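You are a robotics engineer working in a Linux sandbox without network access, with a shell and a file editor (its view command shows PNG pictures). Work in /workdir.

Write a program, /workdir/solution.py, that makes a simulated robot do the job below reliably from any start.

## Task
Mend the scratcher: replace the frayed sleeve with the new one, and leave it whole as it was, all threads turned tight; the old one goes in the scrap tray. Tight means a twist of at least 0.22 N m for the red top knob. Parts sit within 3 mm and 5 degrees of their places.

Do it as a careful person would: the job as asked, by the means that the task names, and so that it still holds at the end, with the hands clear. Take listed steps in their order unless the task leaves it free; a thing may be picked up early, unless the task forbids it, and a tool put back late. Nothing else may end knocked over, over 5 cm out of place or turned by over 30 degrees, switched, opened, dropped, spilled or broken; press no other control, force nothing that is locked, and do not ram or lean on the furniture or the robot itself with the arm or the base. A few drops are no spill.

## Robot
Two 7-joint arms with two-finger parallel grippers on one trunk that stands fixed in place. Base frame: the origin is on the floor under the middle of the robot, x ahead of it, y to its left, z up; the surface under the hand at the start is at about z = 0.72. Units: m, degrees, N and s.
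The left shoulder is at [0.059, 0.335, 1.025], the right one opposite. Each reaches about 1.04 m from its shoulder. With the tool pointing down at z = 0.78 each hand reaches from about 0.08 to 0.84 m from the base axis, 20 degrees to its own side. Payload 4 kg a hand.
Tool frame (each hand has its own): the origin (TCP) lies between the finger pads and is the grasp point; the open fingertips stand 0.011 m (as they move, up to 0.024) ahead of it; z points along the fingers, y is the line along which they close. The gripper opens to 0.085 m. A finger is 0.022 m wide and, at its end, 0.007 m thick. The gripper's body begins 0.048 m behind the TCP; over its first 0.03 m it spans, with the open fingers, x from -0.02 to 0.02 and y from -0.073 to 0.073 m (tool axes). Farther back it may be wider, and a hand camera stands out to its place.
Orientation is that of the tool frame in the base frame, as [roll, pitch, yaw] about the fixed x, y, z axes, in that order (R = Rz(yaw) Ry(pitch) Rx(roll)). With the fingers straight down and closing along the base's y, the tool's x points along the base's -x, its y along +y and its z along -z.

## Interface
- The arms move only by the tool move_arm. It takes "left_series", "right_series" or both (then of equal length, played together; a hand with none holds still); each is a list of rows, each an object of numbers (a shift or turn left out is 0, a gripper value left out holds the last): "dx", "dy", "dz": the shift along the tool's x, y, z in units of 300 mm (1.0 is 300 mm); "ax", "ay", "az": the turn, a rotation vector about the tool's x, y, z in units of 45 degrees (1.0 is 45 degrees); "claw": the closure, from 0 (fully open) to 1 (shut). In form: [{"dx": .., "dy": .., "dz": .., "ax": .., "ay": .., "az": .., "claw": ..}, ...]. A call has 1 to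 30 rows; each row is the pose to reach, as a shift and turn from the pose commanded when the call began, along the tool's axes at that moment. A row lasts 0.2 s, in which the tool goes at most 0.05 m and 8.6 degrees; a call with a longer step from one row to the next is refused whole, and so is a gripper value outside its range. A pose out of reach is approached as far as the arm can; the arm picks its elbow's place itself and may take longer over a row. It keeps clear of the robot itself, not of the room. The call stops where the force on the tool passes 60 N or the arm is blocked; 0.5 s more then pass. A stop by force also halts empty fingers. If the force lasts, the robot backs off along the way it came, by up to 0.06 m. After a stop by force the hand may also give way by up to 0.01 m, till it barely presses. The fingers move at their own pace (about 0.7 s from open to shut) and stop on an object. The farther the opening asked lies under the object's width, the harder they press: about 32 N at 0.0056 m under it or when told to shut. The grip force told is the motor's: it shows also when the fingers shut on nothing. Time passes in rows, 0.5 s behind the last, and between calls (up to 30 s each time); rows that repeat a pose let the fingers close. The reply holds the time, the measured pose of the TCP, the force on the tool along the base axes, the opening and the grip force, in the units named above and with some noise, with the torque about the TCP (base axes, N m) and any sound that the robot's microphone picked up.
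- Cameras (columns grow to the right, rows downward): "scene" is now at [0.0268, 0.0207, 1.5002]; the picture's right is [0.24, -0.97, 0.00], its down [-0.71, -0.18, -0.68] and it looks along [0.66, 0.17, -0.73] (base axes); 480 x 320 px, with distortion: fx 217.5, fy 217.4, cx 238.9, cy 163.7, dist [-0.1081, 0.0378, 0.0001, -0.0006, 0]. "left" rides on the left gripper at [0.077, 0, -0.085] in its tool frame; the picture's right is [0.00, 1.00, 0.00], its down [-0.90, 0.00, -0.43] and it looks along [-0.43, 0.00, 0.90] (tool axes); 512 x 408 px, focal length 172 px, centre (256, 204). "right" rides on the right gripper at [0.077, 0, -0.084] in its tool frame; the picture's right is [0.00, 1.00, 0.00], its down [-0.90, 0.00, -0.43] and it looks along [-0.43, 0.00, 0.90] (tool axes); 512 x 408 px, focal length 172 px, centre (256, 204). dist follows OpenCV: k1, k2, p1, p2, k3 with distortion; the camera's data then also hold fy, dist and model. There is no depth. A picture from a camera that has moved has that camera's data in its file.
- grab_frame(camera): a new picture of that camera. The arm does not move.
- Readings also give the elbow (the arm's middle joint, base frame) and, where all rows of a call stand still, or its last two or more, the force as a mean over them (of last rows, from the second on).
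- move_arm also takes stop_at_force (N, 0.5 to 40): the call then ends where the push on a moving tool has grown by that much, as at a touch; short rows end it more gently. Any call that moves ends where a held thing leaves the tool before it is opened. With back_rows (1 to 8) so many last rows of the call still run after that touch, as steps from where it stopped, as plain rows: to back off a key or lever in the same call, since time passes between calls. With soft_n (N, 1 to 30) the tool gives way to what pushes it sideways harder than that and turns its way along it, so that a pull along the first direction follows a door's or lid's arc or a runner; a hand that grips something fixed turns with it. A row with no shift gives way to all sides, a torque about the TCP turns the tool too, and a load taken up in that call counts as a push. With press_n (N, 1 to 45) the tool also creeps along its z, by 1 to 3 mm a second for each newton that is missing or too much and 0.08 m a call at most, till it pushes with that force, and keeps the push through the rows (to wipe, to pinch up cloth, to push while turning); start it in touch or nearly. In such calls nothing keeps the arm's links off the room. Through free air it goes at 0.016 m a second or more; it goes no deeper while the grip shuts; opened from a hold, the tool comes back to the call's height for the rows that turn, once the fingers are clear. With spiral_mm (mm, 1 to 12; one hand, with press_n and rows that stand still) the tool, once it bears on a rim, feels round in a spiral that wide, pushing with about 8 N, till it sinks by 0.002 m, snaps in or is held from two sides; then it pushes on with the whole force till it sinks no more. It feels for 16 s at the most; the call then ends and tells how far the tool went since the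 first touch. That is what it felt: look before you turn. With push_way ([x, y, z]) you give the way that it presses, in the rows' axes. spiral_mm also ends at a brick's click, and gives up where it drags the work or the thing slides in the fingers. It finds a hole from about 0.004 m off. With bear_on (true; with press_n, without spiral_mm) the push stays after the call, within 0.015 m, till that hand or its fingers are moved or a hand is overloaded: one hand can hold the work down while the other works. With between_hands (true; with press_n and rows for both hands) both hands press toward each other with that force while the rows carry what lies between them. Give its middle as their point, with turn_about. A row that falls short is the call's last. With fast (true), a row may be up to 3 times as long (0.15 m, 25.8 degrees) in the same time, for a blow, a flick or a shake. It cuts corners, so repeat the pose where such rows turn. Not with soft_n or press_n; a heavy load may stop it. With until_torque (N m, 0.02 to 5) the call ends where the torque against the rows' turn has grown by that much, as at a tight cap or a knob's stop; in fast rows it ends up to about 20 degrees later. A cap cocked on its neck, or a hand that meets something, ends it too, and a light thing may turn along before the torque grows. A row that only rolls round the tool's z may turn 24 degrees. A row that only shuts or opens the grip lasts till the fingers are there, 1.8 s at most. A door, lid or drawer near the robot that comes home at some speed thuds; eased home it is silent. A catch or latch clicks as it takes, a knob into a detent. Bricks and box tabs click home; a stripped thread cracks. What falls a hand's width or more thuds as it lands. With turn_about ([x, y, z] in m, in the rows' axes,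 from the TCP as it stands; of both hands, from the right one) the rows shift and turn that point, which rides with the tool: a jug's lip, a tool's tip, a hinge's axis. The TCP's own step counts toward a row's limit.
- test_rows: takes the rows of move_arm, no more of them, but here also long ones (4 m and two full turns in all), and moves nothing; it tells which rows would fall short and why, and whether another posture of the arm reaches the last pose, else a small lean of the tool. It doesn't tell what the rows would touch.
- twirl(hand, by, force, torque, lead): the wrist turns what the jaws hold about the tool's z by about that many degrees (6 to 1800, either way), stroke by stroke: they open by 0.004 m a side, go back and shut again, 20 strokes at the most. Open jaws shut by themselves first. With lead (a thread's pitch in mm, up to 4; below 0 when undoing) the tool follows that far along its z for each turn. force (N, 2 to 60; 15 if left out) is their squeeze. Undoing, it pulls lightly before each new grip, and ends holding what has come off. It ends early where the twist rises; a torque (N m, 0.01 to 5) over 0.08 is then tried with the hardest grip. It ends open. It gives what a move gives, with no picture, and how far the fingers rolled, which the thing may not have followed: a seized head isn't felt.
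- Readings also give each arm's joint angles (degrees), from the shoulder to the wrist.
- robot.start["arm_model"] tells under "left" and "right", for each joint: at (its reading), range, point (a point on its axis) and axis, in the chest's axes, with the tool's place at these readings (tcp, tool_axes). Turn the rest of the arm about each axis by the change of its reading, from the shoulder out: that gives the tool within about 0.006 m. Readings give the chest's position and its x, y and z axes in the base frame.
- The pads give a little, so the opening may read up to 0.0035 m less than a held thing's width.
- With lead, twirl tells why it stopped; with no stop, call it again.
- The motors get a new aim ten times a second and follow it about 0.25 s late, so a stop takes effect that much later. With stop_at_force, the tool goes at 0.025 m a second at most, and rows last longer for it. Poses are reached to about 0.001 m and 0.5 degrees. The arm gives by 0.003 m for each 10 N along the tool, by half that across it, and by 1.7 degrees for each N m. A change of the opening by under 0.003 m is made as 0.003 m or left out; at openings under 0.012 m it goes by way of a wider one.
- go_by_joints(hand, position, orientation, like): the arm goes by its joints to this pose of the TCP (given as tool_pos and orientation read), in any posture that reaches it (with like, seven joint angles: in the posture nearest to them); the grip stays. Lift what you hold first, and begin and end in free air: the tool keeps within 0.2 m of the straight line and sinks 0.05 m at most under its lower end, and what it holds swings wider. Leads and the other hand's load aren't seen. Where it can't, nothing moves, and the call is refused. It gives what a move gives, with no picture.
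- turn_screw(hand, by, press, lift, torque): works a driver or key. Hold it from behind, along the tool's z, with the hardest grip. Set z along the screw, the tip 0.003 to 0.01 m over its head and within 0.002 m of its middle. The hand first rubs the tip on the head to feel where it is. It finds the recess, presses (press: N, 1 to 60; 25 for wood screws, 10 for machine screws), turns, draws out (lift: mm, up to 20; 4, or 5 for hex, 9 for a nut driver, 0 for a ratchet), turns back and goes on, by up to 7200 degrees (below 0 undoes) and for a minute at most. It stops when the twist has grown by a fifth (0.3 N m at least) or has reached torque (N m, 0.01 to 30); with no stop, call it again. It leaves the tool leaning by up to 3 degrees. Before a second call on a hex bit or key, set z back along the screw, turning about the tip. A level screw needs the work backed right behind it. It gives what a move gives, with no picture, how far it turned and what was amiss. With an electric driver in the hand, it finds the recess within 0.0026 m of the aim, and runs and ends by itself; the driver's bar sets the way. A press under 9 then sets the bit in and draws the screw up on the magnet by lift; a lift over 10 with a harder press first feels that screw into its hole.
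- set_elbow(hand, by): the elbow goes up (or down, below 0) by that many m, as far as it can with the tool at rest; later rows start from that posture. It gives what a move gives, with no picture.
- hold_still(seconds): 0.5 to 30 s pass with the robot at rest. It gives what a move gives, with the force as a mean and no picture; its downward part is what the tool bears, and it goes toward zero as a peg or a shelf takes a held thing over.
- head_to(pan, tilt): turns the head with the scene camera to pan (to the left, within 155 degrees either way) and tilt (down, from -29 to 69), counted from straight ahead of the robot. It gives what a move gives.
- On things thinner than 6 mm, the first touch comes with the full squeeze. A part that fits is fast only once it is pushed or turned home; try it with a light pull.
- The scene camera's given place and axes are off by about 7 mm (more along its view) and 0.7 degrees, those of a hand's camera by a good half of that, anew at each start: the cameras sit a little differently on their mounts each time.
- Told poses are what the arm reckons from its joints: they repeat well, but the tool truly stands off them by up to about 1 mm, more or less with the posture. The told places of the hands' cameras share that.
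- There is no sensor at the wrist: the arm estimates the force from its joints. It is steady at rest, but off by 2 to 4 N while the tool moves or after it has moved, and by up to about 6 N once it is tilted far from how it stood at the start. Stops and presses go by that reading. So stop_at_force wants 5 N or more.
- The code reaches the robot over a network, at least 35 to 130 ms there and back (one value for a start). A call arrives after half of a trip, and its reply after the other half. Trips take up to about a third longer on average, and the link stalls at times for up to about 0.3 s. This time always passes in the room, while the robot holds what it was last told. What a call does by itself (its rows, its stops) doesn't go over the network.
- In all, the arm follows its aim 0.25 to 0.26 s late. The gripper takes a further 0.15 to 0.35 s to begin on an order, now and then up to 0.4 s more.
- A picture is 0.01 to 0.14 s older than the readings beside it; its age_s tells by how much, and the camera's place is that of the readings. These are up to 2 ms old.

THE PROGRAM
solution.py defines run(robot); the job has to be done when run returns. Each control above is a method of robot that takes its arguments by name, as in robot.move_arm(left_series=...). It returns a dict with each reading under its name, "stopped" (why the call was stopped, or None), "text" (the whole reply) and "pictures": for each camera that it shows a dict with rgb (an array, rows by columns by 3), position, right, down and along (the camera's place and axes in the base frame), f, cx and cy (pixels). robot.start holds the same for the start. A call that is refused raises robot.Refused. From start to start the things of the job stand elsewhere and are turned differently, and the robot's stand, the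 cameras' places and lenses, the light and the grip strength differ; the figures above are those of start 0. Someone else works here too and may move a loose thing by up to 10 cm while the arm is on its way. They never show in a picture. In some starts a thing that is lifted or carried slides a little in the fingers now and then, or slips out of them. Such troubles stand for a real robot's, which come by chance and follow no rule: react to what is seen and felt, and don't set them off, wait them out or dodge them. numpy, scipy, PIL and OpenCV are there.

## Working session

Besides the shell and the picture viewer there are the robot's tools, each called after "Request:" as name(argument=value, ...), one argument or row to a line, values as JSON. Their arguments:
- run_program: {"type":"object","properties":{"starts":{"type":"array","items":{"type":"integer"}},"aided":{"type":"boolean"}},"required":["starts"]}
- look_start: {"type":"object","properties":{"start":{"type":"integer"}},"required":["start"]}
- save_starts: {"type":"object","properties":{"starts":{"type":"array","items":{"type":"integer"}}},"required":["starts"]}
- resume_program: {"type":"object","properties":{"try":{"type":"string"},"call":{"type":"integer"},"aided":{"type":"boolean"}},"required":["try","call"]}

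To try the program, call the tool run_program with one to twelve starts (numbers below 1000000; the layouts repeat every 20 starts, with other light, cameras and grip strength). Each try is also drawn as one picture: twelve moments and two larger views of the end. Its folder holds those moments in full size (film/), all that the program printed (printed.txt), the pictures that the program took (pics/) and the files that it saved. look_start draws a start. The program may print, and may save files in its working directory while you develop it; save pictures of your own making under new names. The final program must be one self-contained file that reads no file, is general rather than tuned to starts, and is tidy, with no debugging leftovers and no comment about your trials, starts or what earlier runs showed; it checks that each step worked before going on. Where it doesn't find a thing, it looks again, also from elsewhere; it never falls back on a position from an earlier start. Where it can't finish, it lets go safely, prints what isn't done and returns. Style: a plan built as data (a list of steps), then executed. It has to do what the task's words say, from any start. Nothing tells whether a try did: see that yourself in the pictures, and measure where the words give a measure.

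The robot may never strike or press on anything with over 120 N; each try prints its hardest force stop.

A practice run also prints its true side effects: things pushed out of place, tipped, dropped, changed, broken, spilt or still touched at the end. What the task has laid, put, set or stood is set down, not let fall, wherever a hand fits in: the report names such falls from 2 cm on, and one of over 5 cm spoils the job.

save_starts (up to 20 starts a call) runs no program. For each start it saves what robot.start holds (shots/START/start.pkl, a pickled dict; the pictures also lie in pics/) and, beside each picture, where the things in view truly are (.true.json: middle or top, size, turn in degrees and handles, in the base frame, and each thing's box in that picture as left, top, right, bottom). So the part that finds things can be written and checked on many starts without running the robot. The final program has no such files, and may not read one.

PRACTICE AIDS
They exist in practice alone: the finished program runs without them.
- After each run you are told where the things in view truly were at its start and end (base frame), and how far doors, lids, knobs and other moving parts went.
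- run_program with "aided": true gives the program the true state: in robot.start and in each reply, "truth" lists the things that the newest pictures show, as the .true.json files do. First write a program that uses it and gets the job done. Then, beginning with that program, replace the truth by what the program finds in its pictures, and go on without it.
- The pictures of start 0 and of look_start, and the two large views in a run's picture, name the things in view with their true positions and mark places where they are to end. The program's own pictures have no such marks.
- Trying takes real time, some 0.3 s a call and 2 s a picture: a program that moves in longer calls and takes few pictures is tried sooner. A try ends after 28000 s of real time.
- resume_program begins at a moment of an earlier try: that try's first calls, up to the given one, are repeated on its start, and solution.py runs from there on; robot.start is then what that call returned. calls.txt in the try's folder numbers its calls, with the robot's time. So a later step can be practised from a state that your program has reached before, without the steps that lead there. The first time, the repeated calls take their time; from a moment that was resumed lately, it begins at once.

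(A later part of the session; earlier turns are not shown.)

```bash
cd /workdir && cat dev/src/b_vision.py
```

```text
# ---------------------------------------------------------------- pictures

class View:
    """A picture and its camera's pose.

    `mount` corrects the camera: a shift, a turn, and how much its blur shrinks outlines.
    """

    def __init__(self, picture, mount=np.zeros(7)):
        told = np.array([picture['right'], picture['down'], picture['along']], float)
        self.picture, self.shrink = picture, mount[6]
        self.axes = Rotation.from_rotvec(mount[3:6]).as_matrix() @ told
        self.eye = np.array(picture['position'], float) + mount[:3] @ told
        self.focal = np.array([picture['f'], picture.get('fy', picture['f'])], float)
        self.middle = np.array([picture['cx'], picture['cy']], float) - 0.5
        self.k1, self.k2 = picture.get('dist', (0.0, 0.0))[:2]

        rgb = picture['rgb'].astype(np.float32)
        red, green, blue = np.moveaxis(np.log(cv2.GaussianBlur(rgb, (0, 0), 0.7) + 12), -1, 0)
        self.tone = np.dstack([red - green, red - blue, green])  # redness, warmth, brightness
        self.wood = self._table_tone()
        mixed = rgb @ np.float32([[0.25, 1, 0], [0.25, -1, 1], [0.25, 0, -1]])
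        self.mixed = cv2.GaussianBlur(mixed, (0, 0), 0.6) * np.float32(170 / np.exp(self.wood[2]))
        self.clear = self._unhidden()

    def _table_tone(self):
        """The tone of the wood: of all that lies about the table's middle it is the warmest."""
        tones = Grid(np.array([0.55, 0.0, TABLE]), 0.4, 0.01).read(self, self.tone).reshape(-1, 3)
        tones = tones[(tones[:, 2] > 2) & (tones[:, 0] < 0.65)]
        if len(tones) < 50:
            tones = self.tone.reshape(-1, 3)
        return np.median(tones[tones[:, 1] > np.percentile(tones[:, 1], 92) - 0.3], axis=0)

    def _unhidden(self):
        """Zero on the black gripper, which reaches in from the picture's lower edge."""
        redness, warmth, light = np.moveaxis(self.tone - self.wood, -1, 0)
        dark = ((light < -0.8) & (warmth < -0.35) & (redness > -0.55) & (redness < 0.1)).astype(np.uint8)
        _, labels = cv2.connectedComponents(cv2.morphologyEx(dark, cv2.MORPH_OPEN, np.ones((3, 3))))
        gripper = np.isin(labels, labels[-1][labels[-1] > 0]).astype(np.uint8)
        return 1 - cv2.dilate(gripper, np.ones((5, 5))).astype(np.float32)

    def _bend(self, flat):
        square = np.minimum(np.sum(flat ** 2, axis=-1, keepdims=True), 3.0)
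        return 1 + self.k1 * square + self.k2 * square ** 2

    def pixels(self, points):
        seen = (points - self.eye) @ self.axes.T
        flat = seen[..., :2] / np.maximum(seen[..., 2:], 1e-3)
        return flat * self._bend(flat) * self.focal + self.middle

    def rays(self, pixels):
        flat = bent = (np.asarray(pixels, float) - self.middle) / self.focal
        for _ in range(8):
            flat = bent / self._bend(flat)
        return unit(np.concatenate([flat, np.ones_like(flat[..., :1])], axis=-1)) @ self.axes

    @staticmethod
    def sample(image, pixels, how=cv2.INTER_LINEAR):
        grid = np.clip(pixels, -1e4, 1e4).astype(np.float32)
        return cv2.remap(image, grid if grid.ndim == 3 else grid[None], None, how).reshape(
            grid.shape[:-1] + image.shape[2:])

    def colour(self, name):
        """How well each pixel matches a colour, from 0 to 1, judged against the table's wood."""
        redness, warmth, light = np.moveaxis(self.tone - self.wood, -1, 0)
        margins = {
            'red': [redness - 0.42],
            'blue': [-warmth - 1.15, -redness - 0.45],
            'green': [-redness - 0.6, warmth - redness + 0.3],
            'grey': [-warmth - 0.4],
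            'wood': [0.35 - abs(redness), 0.5 - abs(warmth)],
            'brown': [0.3 - abs(redness), 0.55 - abs(warmth), -light - 0.3],
            'beige': [0.02 - redness, redness + 0.4, 0.45 - abs(warmth), light + 0.45],
        }[name]
        return np.clip(np.min(margins, axis=0) / 0.2 + 0.5, 0, 1).astype(np.float32)

    def edges(self, points, tangents, reach):
        """For points of an outline: the nearby edge's pixel, its normal, and two flags."""
        pixels = self.pixels(points)
        along = unit(self.pixels(points + 1e-4 * tangents) - pixels)
        normal = along[:, ::-1] * [1, -1]
        steps = np.arange(-reach - 1, reach + 1.01, 0.5)
        probes = pixels[:, None] + steps[:, None] * normal[:, None]
        profile = sum(self.sample(self.mixed, probes + side * along[:, None], cv2.INTER_CUBIC)
                      for side in (-1, 0, 1)) / 3
        slope = norm(profile[:, 2:] - profile[:, :-2])
        before, here, after = slope[:, :-2], slope[:, 1:-1], slope[:, 2:]
        peaks = here * (here > before) * (here >= after) * np.exp(-(steps[2:-2] / reach) ** 2)
        pick = np.arange(len(points)), peaks.argmax(axis=1)
        curve = np.minimum(before[pick] - 2 * here[pick] + after[pick], -1e-6)
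        shift = steps[2:-2][pick[1]] + 0.25 * (before[pick] - after[pick]) / curve
        found = pixels + np.clip(shift, -reach, reach)[:, None] * normal
        visible = self.sample(self.clear, pixels) > 0.99
        return found, normal, visible, visible & (peaks[pick] > 4) & (self.sample(self.clear, found) > 0.99)


def anywhere(_points):
    return True


class Grid:
    """A square of cells on a horizontal plane, for looking at a picture as from above."""

    def __init__(self, middle, half, cell):
        ticks = np.arange(-round(half / cell), round(half / cell) + 1) * cell
        self.cell = cell
        self.offsets = np.stack(np.meshgrid(ticks, ticks, [0.0], indexing='ij'), axis=-1)[:, :, 0]
        self.points = self.offsets + middle

    def read(self, view, image):
        return view.sample(image, view.pixels(self.points))

    def best(self, score, within, allowed=anywhere):
        """The highest score no farther than `within` from the middle, and its place."""
        score = np.where((norm(self.offsets) <= within) & allowed(self.points), score, -1.0)
        index = np.unravel_index(score.argmax(), score.shape)
        return score[index], self.points[index]


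def correlate(image, kernel):
    return cv2.filter2D(image.astype(np.float32), -1, kernel.astype(np.float32),
                        borderType=cv2.BORDER_CONSTANT)


# ---------------------------------------------------------------- outlines and their fit

def arc(radius, z, angles):
    return level(angles) * radius + z * UP, level(angles + 90)


def segment(start, end, count):
    return np.linspace(start, end, count), np.tile(unit(end - start), (count, 1))


def joined(pieces):
    return [np.concatenate(column) for column in zip(*pieces)]


def plate_outline(eye):
    """The base plate's silhouette as seen from `eye`, in the plate's own axes."""
    pieces = []
    for side in (0, 90, 180, 270):
        facing = eye @ level(side) > PLATE_HALF
        middle = level(side) * (PLATE_HALF - 0.0005) + UP * (TABLE - PLATE_TOP + 0.001 if facing else -0.0005)
        half = level(side + 90) * (PLATE_HALF - 0.012)
        pieces.append(segment(middle - half, middle + half, 40))
    return joined(pieces)


def part_outline(part, eye):
    """The edges that a part shows to `eye`, in the part's own axes."""
    circle = np.arange(0.0, 360.0, 6.0)
    if part.is_ball:
        sine = part.radius / norm(eye)
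        facing = turn_between(UP, unit(eye))
        points, tangents = map(facing.apply, arc(part.radius * np.sqrt(1 - sine ** 2), part.radius * sine, circle))
        kept = points[:, 2] > -part.below
        return points[kept], tangents[kept]
    pieces = []
    spread = np.degrees(np.arccos(min(1.0, part.radius / max(norm(eye[:2]), 1e-6))))
    for z in (part.above, -part.below):
        if eye[2] / z > 1:
            pieces += [arc(part.radius, z, circle), arc(BORE, z - 0.0005 * np.sign(z), circle[::2])]
        elif spread > 10:
            pieces.append(arc(part.radius, z, heading_of(eye) + np.arange(4 - spread, spread, 6.0)))
    if spread > 10:
        for side in (-spread, spread):
            foot = level(heading_of(eye) + side) * part.radius
            pieces.append(segment(foot - UP * part.below * 0.9, foot + UP * part.above * 0.9, int(part.above * 300)))
    return joined(pieces)


def fit_outline(view, outline, centre, turn, spread, reaches):
    """Move an outline onto the picture's edges.

    `spread` tells how unsure the three shifts and three turns are. Returns the centre, the
    rotation and the share of the visible outline that lies on an edge.
    """
    spread = np.array(spread, float) * np.repeat([1, np.pi / 180], 3)

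    def pose(x):
        return centre + x[:3] * spread[:3], Rotation.from_rotvec(x[3:] * spread[3:]) * turn

    def misses(x):
        middle, rotation = pose(x)
        return np.sum((view.pixels(middle + rotation.apply(points[good])) - found[good]) * normal[good], axis=1)

    x = np.zeros(6)
    for reach in reaches:
        middle, rotation = pose(x)
        points, tangents = outline(rotation.inv().apply(view.eye - middle))
        found, normal, visible, good = view.edges(middle + rotation.apply(points), rotation.apply(tangents), reach)
        if good.sum() < 15:
            return centre, turn, 0.0
        for _ in range(3):
            weight = 1 / np.sqrt(1 + (misses(x) / (0.2 * reach)) ** 2)
            x = least_squares(lambda y: np.concatenate([weight * misses(y), y]), x, method='lm').x
    return (*pose(x), np.sum(abs(misses(x)) < 0.8) / max(visible.sum(), 0.4 * len(points)))


def fit_part(view, part, centre, axis, spread, reaches=(4, 3, 2, 2)):
    centre, turn, share = fit_outline(view, lambda eye: part_outline(part, eye), centre,
                                      turn_between(UP, axis), spread, reaches)
    return centre, turn.apply(UP), share


# ---------------------------------------------------------------- finding things

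def find_slab(view, colour, half, middle, within, allowed=anywhere):
    """Rectangles of this colour that stand out from the table, best first: score, centre, heading."""
    margin = 1.42 * max(half) + 0.025
    grid = Grid(middle, within + margin, min(0.005, max(half) / 12))
    clear = grid.read(view, view.clear)
    contrast = grid.read(view, view.colour(colour)) * clear + 0.5 * (1 - clear)
    cells = Grid(np.zeros(3), margin, grid.cell).offsets
    matches = []
    for heading in np.arange(0, 90, 5.0) if half[0] == half[1] else np.arange(0, 180, 10.0):
        outside = np.maximum(abs(cells @ level(heading)) - half[0], abs(cells @ level(heading + 90)) - half[1])
        inner, outer = (outside < 0) & (outside > -0.02), (outside > 0) & (outside < 0.02)
        score = correlate(contrast, inner / inner.sum() - outer / outer.sum())
        matches.append((*grid.best(score, within, allowed), heading))
    return sorted(matches, key=lambda match: -match[0])


def find_plate(view, near, within):
    """The centre of the base plate's top, where the post stands, and the plate's heading."""
    score, centre, heading = find_slab(view, 'grey', (PLATE_HALF, PLATE_HALF),
                                       at_height(near, PLATE_TOP - 0.008), within)[0]
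    centre, turn, share = fit_outline(view, plate_outline, at_height(centre, PLATE_TOP),
                                      Rotation.from_euler('z', heading, degrees=True),
                                      (0.02, 0.02, 0, 0, 0, 8), (8, 5, 3, 2))
    return (centre, heading_of(turn.apply([1.0, 0, 0])), score, share) if score > 0.3 and share > 0.4 else None


def find_tray(view, near, within):
    """The centre of the scrap tray's floor, and the tray's heading."""
    score, centre, heading = find_slab(view, 'green', TRAY_HALF, at_height(near, TRAY_RIM - 0.005), within)[0]
    return (at_height(centre, TRAY_FLOOR), heading, score) if score > 0.35 else None


def red_outlines(view):
    """The rays along the outline of each red patch."""
    red = (view.colour('red') > 0.5).astype(np.uint8)
    contours = cv2.findContours(red, cv2.RETR_EXTERNAL, cv2.CHAIN_APPROX_NONE)[0]
    return [view.rays(contour[:, 0]) for contour in contours if cv2.contourArea(contour) > 60]


def find_ball(view, knob, near, within, allowed=anywhere):
    """The red ball nearest to a place, ranged by the size of its outline."""
    balls = []
    for rays in red_outlines(view):
        weight = np.ones(len(rays))
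        for _ in range(10):  # the rays that graze a ball form a cone; cuts lie inside it
            cone = np.linalg.lstsq(rays * weight[:, None], weight, rcond=None)[0]
            opening = np.arccos(min(0.999999, 1 / norm(cone)))
            inside = (opening - np.arccos(np.clip(rays @ unit(cone), -1, 1))) / opening
            weight = 1 / (1 + (np.maximum(inside, 0) / 0.03) ** 2)
        centre = view.eye + unit(cone) * knob.radius / np.sin(opening + 0.3 / view.focal[0])
        if norm(centre - near) > within + 0.15 * norm(centre - view.eye):
            continue
        centre, _, share = fit_part(view, knob, centre, unit(view.eye - centre), (0.02, 0.02, 0.02, 0, 0, 0))
        centre = centre + (centre - view.eye) * view.shrink * norm(centre - view.eye)
        if share > 0.45 and allowed(centre):
            balls.append(Sighting(centre, knob.axis, share))
    return min(balls, key=lambda ball: norm(ball.centre - near), default=None)


def knob_pose(views, knob, near):
    """Centre and axis of the knob, from how its flat cuts its outline and where its hole shows."""
    seen = [(view, ball.centre) for view in views for ball in [find_ball(view, knob, near, 0.025)] if ball]
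    if len(seen) < 2:
        return None
    across = [np.eye(3) - np.outer(*[unit(centre - view.eye)] * 2) * 0.98 for view, centre in seen]
    centre = np.linalg.solve(sum(across), sum(flat @ each for flat, (_, each) in zip(across, seen)))
    heights = np.linspace(1, -1, 1500)
    axes = level(137.5 * np.arange(1500)) * np.sqrt(1 - heights ** 2)[:, None] + heights[:, None] * UP
    cost = np.zeros(len(axes))
    for view, _ in seen:
        sight, distance = unit(centre - view.eye), norm(centre - view.eye)
        sine = knob.radius / distance
        normals = turn_between(UP, sight).apply(level(np.arange(0, 360, 10.0)) * np.sqrt(1 - sine ** 2) - UP * sine)
        rays = min(red_outlines(view), key=lambda each: norm(unit(each.mean(axis=0)) - sight))
        cut = -np.max(rays @ normals.T, axis=0) * distance
        cut -= np.percentile(cut, 35)
        facing = -axes @ normals.T
        rim = knob.below * facing + FLAT_RADIUS * np.sqrt(np.maximum(1 - facing ** 2, 0))
        expected = np.where(facing > knob.below / knob.radius, knob.radius - rim, 0)
        visible = view.sample(view.clear, view.pixels(centre + normals * knob.radius)) > 0.99
        cost += np.mean(np.log1p(((cut - expected) / 0.0012) ** 2) * visible, axis=1)
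        red = view.sample(view.tone[..., 0] + view.tone[..., 2], view.pixels(centre - axes * knob.below))
        dark = np.clip((np.median(red) - red - 0.25) / 0.5, 0, 1)
        cost += (0.35 - dark) * np.clip(axes @ sight - 0.3, 0, 0.3)
    return Sighting(centre, axes[cost.argmin()], -cost.min() / len(seen))


def edge_directions(view, grid):
    """Edge directions on the grid as complex numbers of doubled angle, up to 1 in size."""
    image = grid.read(view, view.mixed)
    along_x, along_y = np.gradient(cv2.GaussianBlur(image, (0, 0), 0.6), axis=(0, 1))
    doubled = np.sum((along_x + 1j * along_y) ** 2, axis=-1)
    return doubled / (abs(doubled) + 12) * grid.read(view, view.clear)


def find_standing(view, part, near, within, allowed=anywhere):
    """A sleeve or collar that stands upright at the height of `near`, by the rings of its top."""
    distance = norm(view.eye - near - UP * part.above)
    grid = Grid(near + UP * part.above, within + 0.04, np.clip(distance / 180, 0.001, 0.0022))
    directions = edge_directions(view, grid)
    cells = Grid(np.zeros(3), 0.035, grid.cell).offsets
    radius, radial = norm(cells), np.exp(2j * np.arctan2(cells[..., 1], cells[..., 0]))
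    bands = [np.exp(-((radius - size) / (0.8 * grid.cell)) ** 2) for size in (part.radius, BORE)]
    kernel = radial * sum(band / band.sum() for band in bands) / 2
    rings = correlate(directions.real, kernel.real) + correlate(directions.imag, kernel.imag)
    face = (radius > BORE + 0.003) & (radius < part.radius - 0.003)
    colour = correlate(grid.read(view, view.colour('blue' if part.colour == 'blue' else 'wood')), face / face.sum())
    score, top = grid.best(rings * np.minimum(1, 2 * colour), within, allowed)
    centre, _, share = fit_part(view, part, top - UP * part.above, UP, (0.004, 0.004, 0.0003, 0, 0, 0), (3, 2, 2))
    return Sighting(centre, UP, score) if score > 0.25 and share > 0.3 else None


def find_lying(view, part, near, within, allowed=anywhere):
    """A sleeve that lies on its side with its axis at about the height of `near`."""
    matches = find_slab(view, part.colour, (part.above, part.radius), near, within, allowed)
    fits = [Sighting(*fit_part(view, part, centre, level(heading), (0.006, 0.006, 0.003, 4, 4, 15), (6, 4, 3, 2, 2)))
            for score, centre, heading in matches[:5] if score > 0.2]
    return max((fit for fit in fits if fit.score > 0.4), key=lambda fit: fit.score, default=None)


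def fit_mount(sightings, height):
    """A hand camera's corrections from (view, centre of the ball as seen) pairs.

    Also returns the ball's centre, and the worst disagreement that is left among the views.
    """
    def misses(x):
        rows = []
        for view, seen in sightings:
            local = view.axes @ (seen - view.eye)
            miss = Rotation.from_rotvec(x[3:6]).apply(view.axes @ (x[7:] - view.eye) - x[:3])
            miss -= local * (1 + x[6] * norm(local))
            rows.append(miss - 0.6 * (miss @ unit(local)) * unit(local))  # the range counts for less
        return np.array(rows)

    def costs(x):
        return np.concatenate([misses(x).ravel() / 0.0004, x[:3] / 0.004, x[3:6] / 0.007,
                               [x[6] / 0.15, (x[9] - height) / 0.0007]])

    x = least_squares(costs, np.concatenate([np.zeros(7), sightings[0][1]]), method='lm').x
    return x[:7], x[7:], norm(misses(x)).max()
```

```bash
cd /workdir && cat dev/src/d_scene.py && cat dev/hooks.py
```

```text
# ---------------------------------------------------------------- the scene

def box_gap(points, centre, heading, half):
    """Horizontal distance from points to a rectangle."""
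    offsets = (points - centre) @ np.array([level(heading), level(heading + 90)]).T
    return norm(np.maximum(abs(offsets) - half, 0))


def apart(points, point):
    """Horizontal distance."""
    return norm((points - point)[..., :2])


def grasp(part, centre, heading, tilt):
    """The tool's pose on a part that stands upright at `centre`."""
    rotation = attitude(heading, tilt)
    if part.is_ball:
        return centre - rotation.apply(UP * (0.012 if tilt else 0.008)), rotation
    if part.above < 0.02:  # only the fingertips' lower corners can hold a thin part
        return centre + UP * 0.0135 - level(heading) * 0.007, rotation
    return centre + UP * 0.015, rotation


def way_in(position, rotation):
    """The poses from which a grasp is looked at: from above the things, and from close by."""
    ahead = rotation.apply(UP) * [1, 1, 0]
    near = position - ahead * 0.075 + UP * (0.042 - 0.03 * norm(ahead))
    top = max(near[2], HIGH - 0.02)
    return (at_height(near - ahead * 0.35 * (top - near[2]), top), rotation), (near, rotation)


def settling(part, axis_in_tool):
    """The tilt at which to set a part down so that it stands, or at least lies nearer to that.

    Returns the number of regrasps that will still be needed, with a fraction for the strain.
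    The knob stays put not only on its flat, but also leaning by 60, 120 or 150 degrees.
    """
    tilts = np.arange(-25, 64 if part.is_ball else 71, 1.0)
    axes = attitude_range(tilts).apply(axis_in_tool)
    leans = np.degrees(np.arccos(np.clip(axes[:, 2], -1, 1)))
    if part.is_ball:
        rests = [(0, 0, 22), (1, 60, 7), (2, 120, 7), (2.5, 150, 7), (3, 180, 10)]
    else:
        rests = [(0, 0, 20), (1, 90, 5)]
    costs = np.min([np.where(abs(leans - lean) < slack, steps, 9) + abs(leans - lean) / 100
                    for steps, lean, slack in rests], axis=0)
    return costs.min(), tilts[costs.argmin()]


def attitude_range(tilts):
    return Rotation.from_euler('ZYZ', [[0, 180 - tilt, 180] for tilt in tilts], degrees=True)


class Scene:
    """Where the things are, and where there is room."""

    def __init__(self, arms):
        self.arms = arms
        self.parts = make_parts()
        self.post = self.plate_heading = self.tray = self.tray_heading = None
        self.map = self.free = self.inland = self.clutter = None

    def move_post(self, post, heading=None):
        self.post = at_height(post, PLATE_TOP)
        self.plate_heading = self.plate_heading if heading is None else heading
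        for part in self.parts.values():
            if part.place == 'post':
                part.centre = at_height(post, part.seat if part.centre is None else part.centre[2])

    def seat(self, part):
        return at_height(self.post, part.seat)

    def loose(self, but):
        return [part for part in self.parts.values() if part is not but and part.place in ('table', 'tray')]

    def plate_gap(self, points):
        return box_gap(points, self.post, self.plate_heading, PLATE_HALF)

    def tray_gap(self, points):
        return box_gap(points, self.tray, self.tray_heading, TRAY_HALF)

    def ground(self, point):
        """The height of what lies under a point."""
        return PLATE_TOP if self.plate_gap(point) == 0 else TRAY_FLOOR if self.tray_gap(point) == 0 else TABLE

    def draw_map(self, view):
        """Map the distance to anything but bare table, to the table's edge and to tall clutter."""
        grid = self.map = Grid(np.array([0.55, 0.0, TABLE]), 0.85, 0.01)

        def distances(mask):
            return cv2.distanceTransform(mask.astype(np.uint8), cv2.DIST_L2, 5) * grid.cell

        def opened(mask):
            return cv2.morphologyEx(cv2.medianBlur(mask.astype(np.uint8), 3), cv2.MORPH_OPEN, np.ones((3, 3)))

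        redness, warmth, light = np.moveaxis(grid.read(view, view.tone) - view.wood, -1, 0)
        labels = cv2.connectedComponents(opened((abs(redness) < 0.2) & (abs(warmth) < 0.24) & (light > -0.7)),
                                         connectivity=4)[1]
        table = labels == np.bincount(labels[(apart(grid.points, self.post) < 0.25) & (labels > 0)]).argmax()
        hull = cv2.convexHull(cv2.findNonZero(table.astype(np.uint8)))
        self.free = distances(table)
        self.inland = distances(cv2.fillConvexPoly(np.zeros(table.shape, np.uint8), hull, 1))
        pale = (warmth < -0.35) & (light > -0.1) & (redness > -0.5)
        self.clutter = distances(1 - opened(pale & (self.inland > 0.02) & (self.plate_gap(grid.points) > 0.03)))

    def on_map(self, values, points):
        cells = np.round((points - self.map.points[0, 0])[..., :2] / self.map.cell).astype(int)
        return values[tuple(np.moveaxis(np.clip(cells, 0, len(values) - 1), -1, 0))]

    def room(self, poses, part, spheres=HAND, berth=0.0):
        """The least gap between the hand in these poses and all things but `part`.

        The post and what is on it count as wider by `berth`, or not at all if that is None.
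        """
        points = np.concatenate([position + rotation.apply(spheres[:, :3]) for position, rotation in poses])
        things = [(self.plate_gap(points), PLATE_TOP),
                  (self.on_map(self.clutter, points) + 0.2 * (points[:, 2] - TABLE), TABLE + 0.27)]
        if part.centre is None or part.place == 'hand' or self.tray_gap(part.centre) > 0:
            things.append((self.tray_gap(points), TRAY_RIM))
        for other in self.loose(part):
            wide = other.radius if other.axis[2] > 0.9 else np.hypot(other.radius, other.below)
            things.append((apart(points, other.centre) - wide - 0.003, other.centre[2] + max(other.above, other.depth(other.axis))))
        if berth is not None:
            stack = [other.centre[2] + other.above for other in self.parts.values() if other.place == 'post']
            things += [(apart(points, self.post) - POST_RADIUS - berth, STUD_TOP),
                       (apart(points, self.post) - 0.031, max(stack, default=PLATE_TOP))]
        gaps = [np.hypot(np.maximum(gap, 0), np.maximum(points[:, 2] - top, 0)) for gap, top in things]
        return np.min(np.array(gaps) - np.tile(spheres[:, 3], len(poses)))

    def tilt_for(self, arm, part):
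        """The knob is held from straight above if the arm gets there, else from aslant."""
        if not part.is_ball:
            return SIDE_TILT
        return 0.0 if arm.reaches(at_height(self.post, HIGH - 0.015), attitude(0, 0)) else 35.0

    def approach(self, arm, part, centre, tilt=None):
        """The heading from which the hand best gets at a place, and the room that it has there."""
        tilt = self.tilt_for(arm, part) if tilt is None else tilt
        berth = None if apart(centre, self.post) < 0.02 else 0.0
        choices = []
        for change in (0, 15, -15, 30, -30, 45, -45, 60, -60, 75, -75, -90, -105):
            swing = arm.easy_swing(centre) + change
            pose = grasp(part, centre, arm.heading(centre, swing), tilt)
            poses = [pose, *way_in(*pose), (at_height(pose[0], HIGH - 0.02), pose[1])]
            if (10 if tilt > 45 else -70) <= swing <= 115 and all(arm.reaches(*each) for each in poses):
                room = self.room(poses, part, berth=berth)
                choices.append((min(room, 0.015) - abs(change) * 5e-5, arm.heading(centre, swing), room))
                if room > 0.015:
                    break
        return max(choices)[1:] if choices else (None, -1.0)

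    def heading_for(self, arm, part, centre, tilt=None):
        heading, _ = self.approach(arm, part, centre, tilt)
        if heading is None:
            raise Trouble(f'the {arm.side} arm cannot get the {part.name} at {np.round(centre, 2)}')
        return heading

    def best_arm(self, part, places, arms):
        """Of these arms the one that gets at all the places best, or None."""
        merits = []
        for arm in arms:
            room = min(self.approach(arm, part, place)[1] for place in places)
            if room > (0.002 if part.place == 'table' else -0.5):
                far = max(arm.distance(place) for place in places)
                merits.append((20 * min(room, 0.01) - far + 0.03 * (not arm.resting), arm))
        return max(merits, key=lambda merit: merit[0])[1] if merits else None

    def ways_to_right(self, arm, part):
        """Grasps from above on a fallen part, as (cost, offset from its centre, rotation)."""
        if part.is_ball or part.axis[2] > 0.7:
            headings = heading_of(part.axis) + np.arange(0, 360, 15)
        else:
            headings = heading_of(part.axis) + np.array([0, 180])
        for heading in headings:
            for tilt in (-25, -15, -5, 5, 20, 35, 50):
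                rotation = attitude(heading, tilt)
                axis = part.axis if part.is_ball or part.axis[2] > 0.7 else np.sign(part.axis @ level(heading)) * part.axis
                if part.is_ball:
                    offsets = [rotation.apply(UP) * -0.012]
                elif part.axis[2] > 0.7:
                    offsets = [UP * max(0.016, part.above - 0.012)] * (abs(tilt) < 21)
                else:
                    offsets = [axis * min(0.012, part.above / 2) + UP * rise for rise in (0.006, 0.016)]
                for extra, offset in enumerate(offsets):
                    poses = [(part.centre + offset + UP * rise, rotation) for rise in (0, 0.05, 0.1, 0.16, 0.21)]
                    swing = arm.swing(*poses[0])
                    if abs(swing - 10) > (150 if tilt < 10 else 80) or not all(arm.reaches(*pose) for pose in poses):
                        continue
                    room = self.room(poses, part)
                    if room > 0.001:
                        steps = settling(part, rotation.inv().apply(axis))[0]
                        yield (steps + 0.1 * extra - 25 * min(room, 0.012) + abs(swing - 30) / 1500
                               + 0.3 * arm.distance(part.centre), offset, rotation, axis)

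    def corridors(self, part):
        """Where the hands will have to be, low down, for the steps with the other parts."""
        bottom = self.parts['new']
        wanted = [(arm, bottom, self.seat(bottom)) for arm in self.arms]
        wanted.append((self.arms[0], bottom, self.tray + UP * bottom.below))
        wanted += [(min(self.arms, key=lambda arm: arm.distance(other.centre)), other, other.centre)
                   for other in self.loose(part) if other.place == 'table']
        points = [self.post[None]]
        for arm, other, centre in wanted:
            heading, _ = self.approach(arm, other, centre)
            if heading is not None:
                pose = grasp(other, centre, heading, self.tilt_for(arm, other))
                points += [position + rotation.apply(HAND[:, :3]) for position, rotation in (pose, way_in(*pose)[1])]
        points = np.concatenate(points)
        return points[points[:, 2] - 0.06 < TABLE + part.below + part.above]

    def free_spot(self, arm, part, near, taker=None):
        """A clear place for a part, well in from the table's edges and out of the hands' way."""
        taker = taker or arm
        spots = self.map.points[::2, ::2].reshape(-1, 3)
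        gap = np.min([self.on_map(self.free, spots), self.plate_gap(spots), self.tray_gap(spots)]
                     + [apart(spots, other.centre) - 0.05 for other in self.loose(part)], axis=0)
        spots, gap = spots[gap > 0.06], gap[gap > 0.06]
        cost = apart(spots, near) - 1.5 * np.minimum(gap, 0.09) - np.minimum(self.on_map(self.inland, spots), 0.27)
        for each in (arm, taker):
            far = apart(spots, each.shoulder)
            cost += 0.4 * np.maximum(far - 0.55, 0) + np.maximum(0.33 - far, 0)
        cost += 0.15 * (apart(spots[:, None], self.corridors(part)).min(axis=1) < 0.085)
        best = 0.0, None
        for centre in spots[np.argsort(cost)[:200]] + UP * part.below:
            room = min(self.approach(each, part, centre)[1] for each in {arm, taker})
            if room > best[0]:
                best = room, centre
            if room > 0.014:
                break
        if best[1] is None:
            raise Trouble(f'there is no free place for the {part.name}')
        return best[1]

    def carrying_heights(self, arm, poses, berth):
        """For each pose the lowest height of the TCP at which hand and load clear the things."""
        part = arm.load
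        spheres = np.vstack([HAND, [*arm.load_centre, np.hypot(part.radius, part.below)]])
        heights = []
        for position, rotation in poses:
            hang = part.depth(rotation.apply(arm.load_axis)) - rotation.apply(arm.load_centre)[2]
            top = STUD_TOP + 0.012 + hang
            heights.append(next((z for z in np.arange(TRAY_RIM + 0.012 + hang, top, 0.03)
                                 if self.room([(at_height(position, z), rotation)], part, spheres, berth) > 0.012), top))
        return heights




# ================= development hooks =================
import traceback as _tb, pickle as _pk, sys as _sys, builtins as _bi, time as _time
_S = {'n': 0, 'truth': {}, 'link': None, 'calls': 0, 'rel': None}
_NAMES = {'red knob': 'red top knob'}
_log = open('log.txt', 'w', buffering=1)
def _say(*a):
    t = _S['link'].readings.get('time', 0) if _S['link'] else 0
    _bi.print(f"[{_S['calls']} {t:.0f}s]", *a, file=_log)
def print(*a):
    _say('##', *a)
    if a and str(a[0]).startswith(('  ', 'Not', 'The')): _bi.print(f"[{_S['calls']}]", *a)
def _true(part):
    t = _S['truth'].get(_NAMES.get(part.name, part.name))
    if t is None or 'centre' not in t: return None
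    c = np.array(t['centre'])
    return c - UP * 0.0045 * np.cos(np.radians(t['tilt'])) if part.is_ball else c
def _mm(v): return '(' + ' '.join(f'{x*1e3:.1f}' for x in v) + ')'
_call = Link.call
def _call2(self, control, **kw):
    _S['link'] = self; _S['calls'] += 1
    r = _call(self, control, **kw)
    if r.get('truth'): _S['truth'] = {t['name']: t for t in r['truth']}
    if control == 'grab_frame':
        job = _S.get('job'); cam = kw['camera']
        _pk.dump(dict(pictures=r['pictures'], truth=r.get('truth', []), who=[f.name for f in _tb.extract_stack()[-12:]],
                      mount=job.arms[cam].mount if job and cam != 'scene' else np.zeros(7),
                      readings={k: v for k, v in self.readings.items() if k.startswith(('left_', 'right_'))},
                      post=job.scene.post if job else None, parts={k: (p.place, p.centre, p.axis) for k, p in job.parts.items()} if job else None), open(f"p{_S['calls']:04d}.pkl", 'wb'))
    elif control == 'move_arm':
        h = 'left' if 'left_series' in kw else 'right'; job = _S.get('job'); arm = job.arms[h]; ex = ''
        if arm.load and _true(arm.load) is not None:
            t = _S['truth'][_NAMES.get(arm.load.name, arm.load.name)]
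            ex = f" load err {_mm(arm.load_pose()[0] - _true(arm.load))} tilt {t['tilt']} est {lean_of(arm.load_pose()[1]):.1f}"
        heard = [l for l in r['text'].split('\n') if 'heard' in l or 'since the first' in l]
        _say(' mv', next(n for n in (_sys._getframe(i).f_code.co_name for i in range(2, 9)) if n not in ('try_move', 'move', 'creep', 'play')), h[0], len(kw[h + '_series']), r[h + '_tool_pos'], 'F', r[h + '_contact_force'], 'Tz', r[h + '_ft_torque'][2], 'w', r[h + '_grip_width'], r[h + '_grasp_force'],
             'J', [round(x) for x in r[h + '_joint angles']], 'ez', round(r[h + '_elbow'][2], 2), (r['stopped'] or '')[:90], *heard, ex)
    return r
Link.call = _call2
_init = Job.__init__
def _init2(self, robot):
    _S['job'] = self; _init(self, robot)
Job.__init__ = _init2
def _wrap_part(name):
    f = globals()[name]
    def g(view, part, *a, **k):
        r = f(view, part, *a, **k); t = _true(part); T = _S['truth'].get(_NAMES.get(part.name, part.name), {})
        if _sys._getframe(1).f_code.co_name != '<listcomp>' and _sys._getframe(1).f_code.co_name != 'knob_pose' or name != 'find_ball':
            _say(' see', name, part.name, 'NONE' if not r else f"{_mm(r.centre - t) if t is not None else np.round(r.centre, 4)} {r.score:.2f} lean {lean_of(r.axis):.0f}/{T.get('tilt')} h {heading_of(r.axis):.0f}")
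        return r
    globals()[name] = g
for _n in ('find_standing', 'find_ball', 'find_lying', 'knob_pose'): _wrap_part(_n)
_fp = find_plate
def find_plate(view, *a):
    r = _fp(view, *a); t = _S['truth'].get('scratcher base')
    _say(' see plate', 'head' if 'dist' in view.picture else 'hand', 'NONE' if not r else f"{_mm((r[0] - t['centre'])[:2]) if t else np.round(r[0], 4)} " + ' '.join(f'{x:.2f}' for x in r[2:]))
    return r
_cal = fit_mount
def fit_mount(*a):
    r = _cal(*a); t = _true(_S['job'].parts['knob'])
    _say(' see calib', len(a[0]), _mm(r[0][:3]), np.round(np.degrees(r[0][3:6]), 2), round(r[0][6], 3), _mm(r[1] - t) if t is not None else r[1], _mm([r[2]]))
    return r
_tl = Job.track_load
def _tl2(self, arm):
    b = arm.load_pose(); _tl(self, arm); c, ax = arm.load_pose(); t = _true(arm.load)
    _say(' see load', arm.load.name, 'change', _mm(c - b[0]), 'err', _mm(c - t) if t is not None else np.round(c, 4), f'lean {lean_of(ax):.1f}', 'true', _S['truth'].get(_NAMES.get(arm.load.name, arm.load.name), {}).get('tilt'))
Job.track_load = _tl2
_fs = Scene.free_spot
def _fs2(self, arm, part, *a):
    t0 = _time.process_time(); r = _fs(self, arm, part, *a); _say(' spot', part.name, arm.side, np.round(r, 2), f'{_time.process_time() - t0:.1f}s'); return r
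Scene.free_spot = _fs2
```

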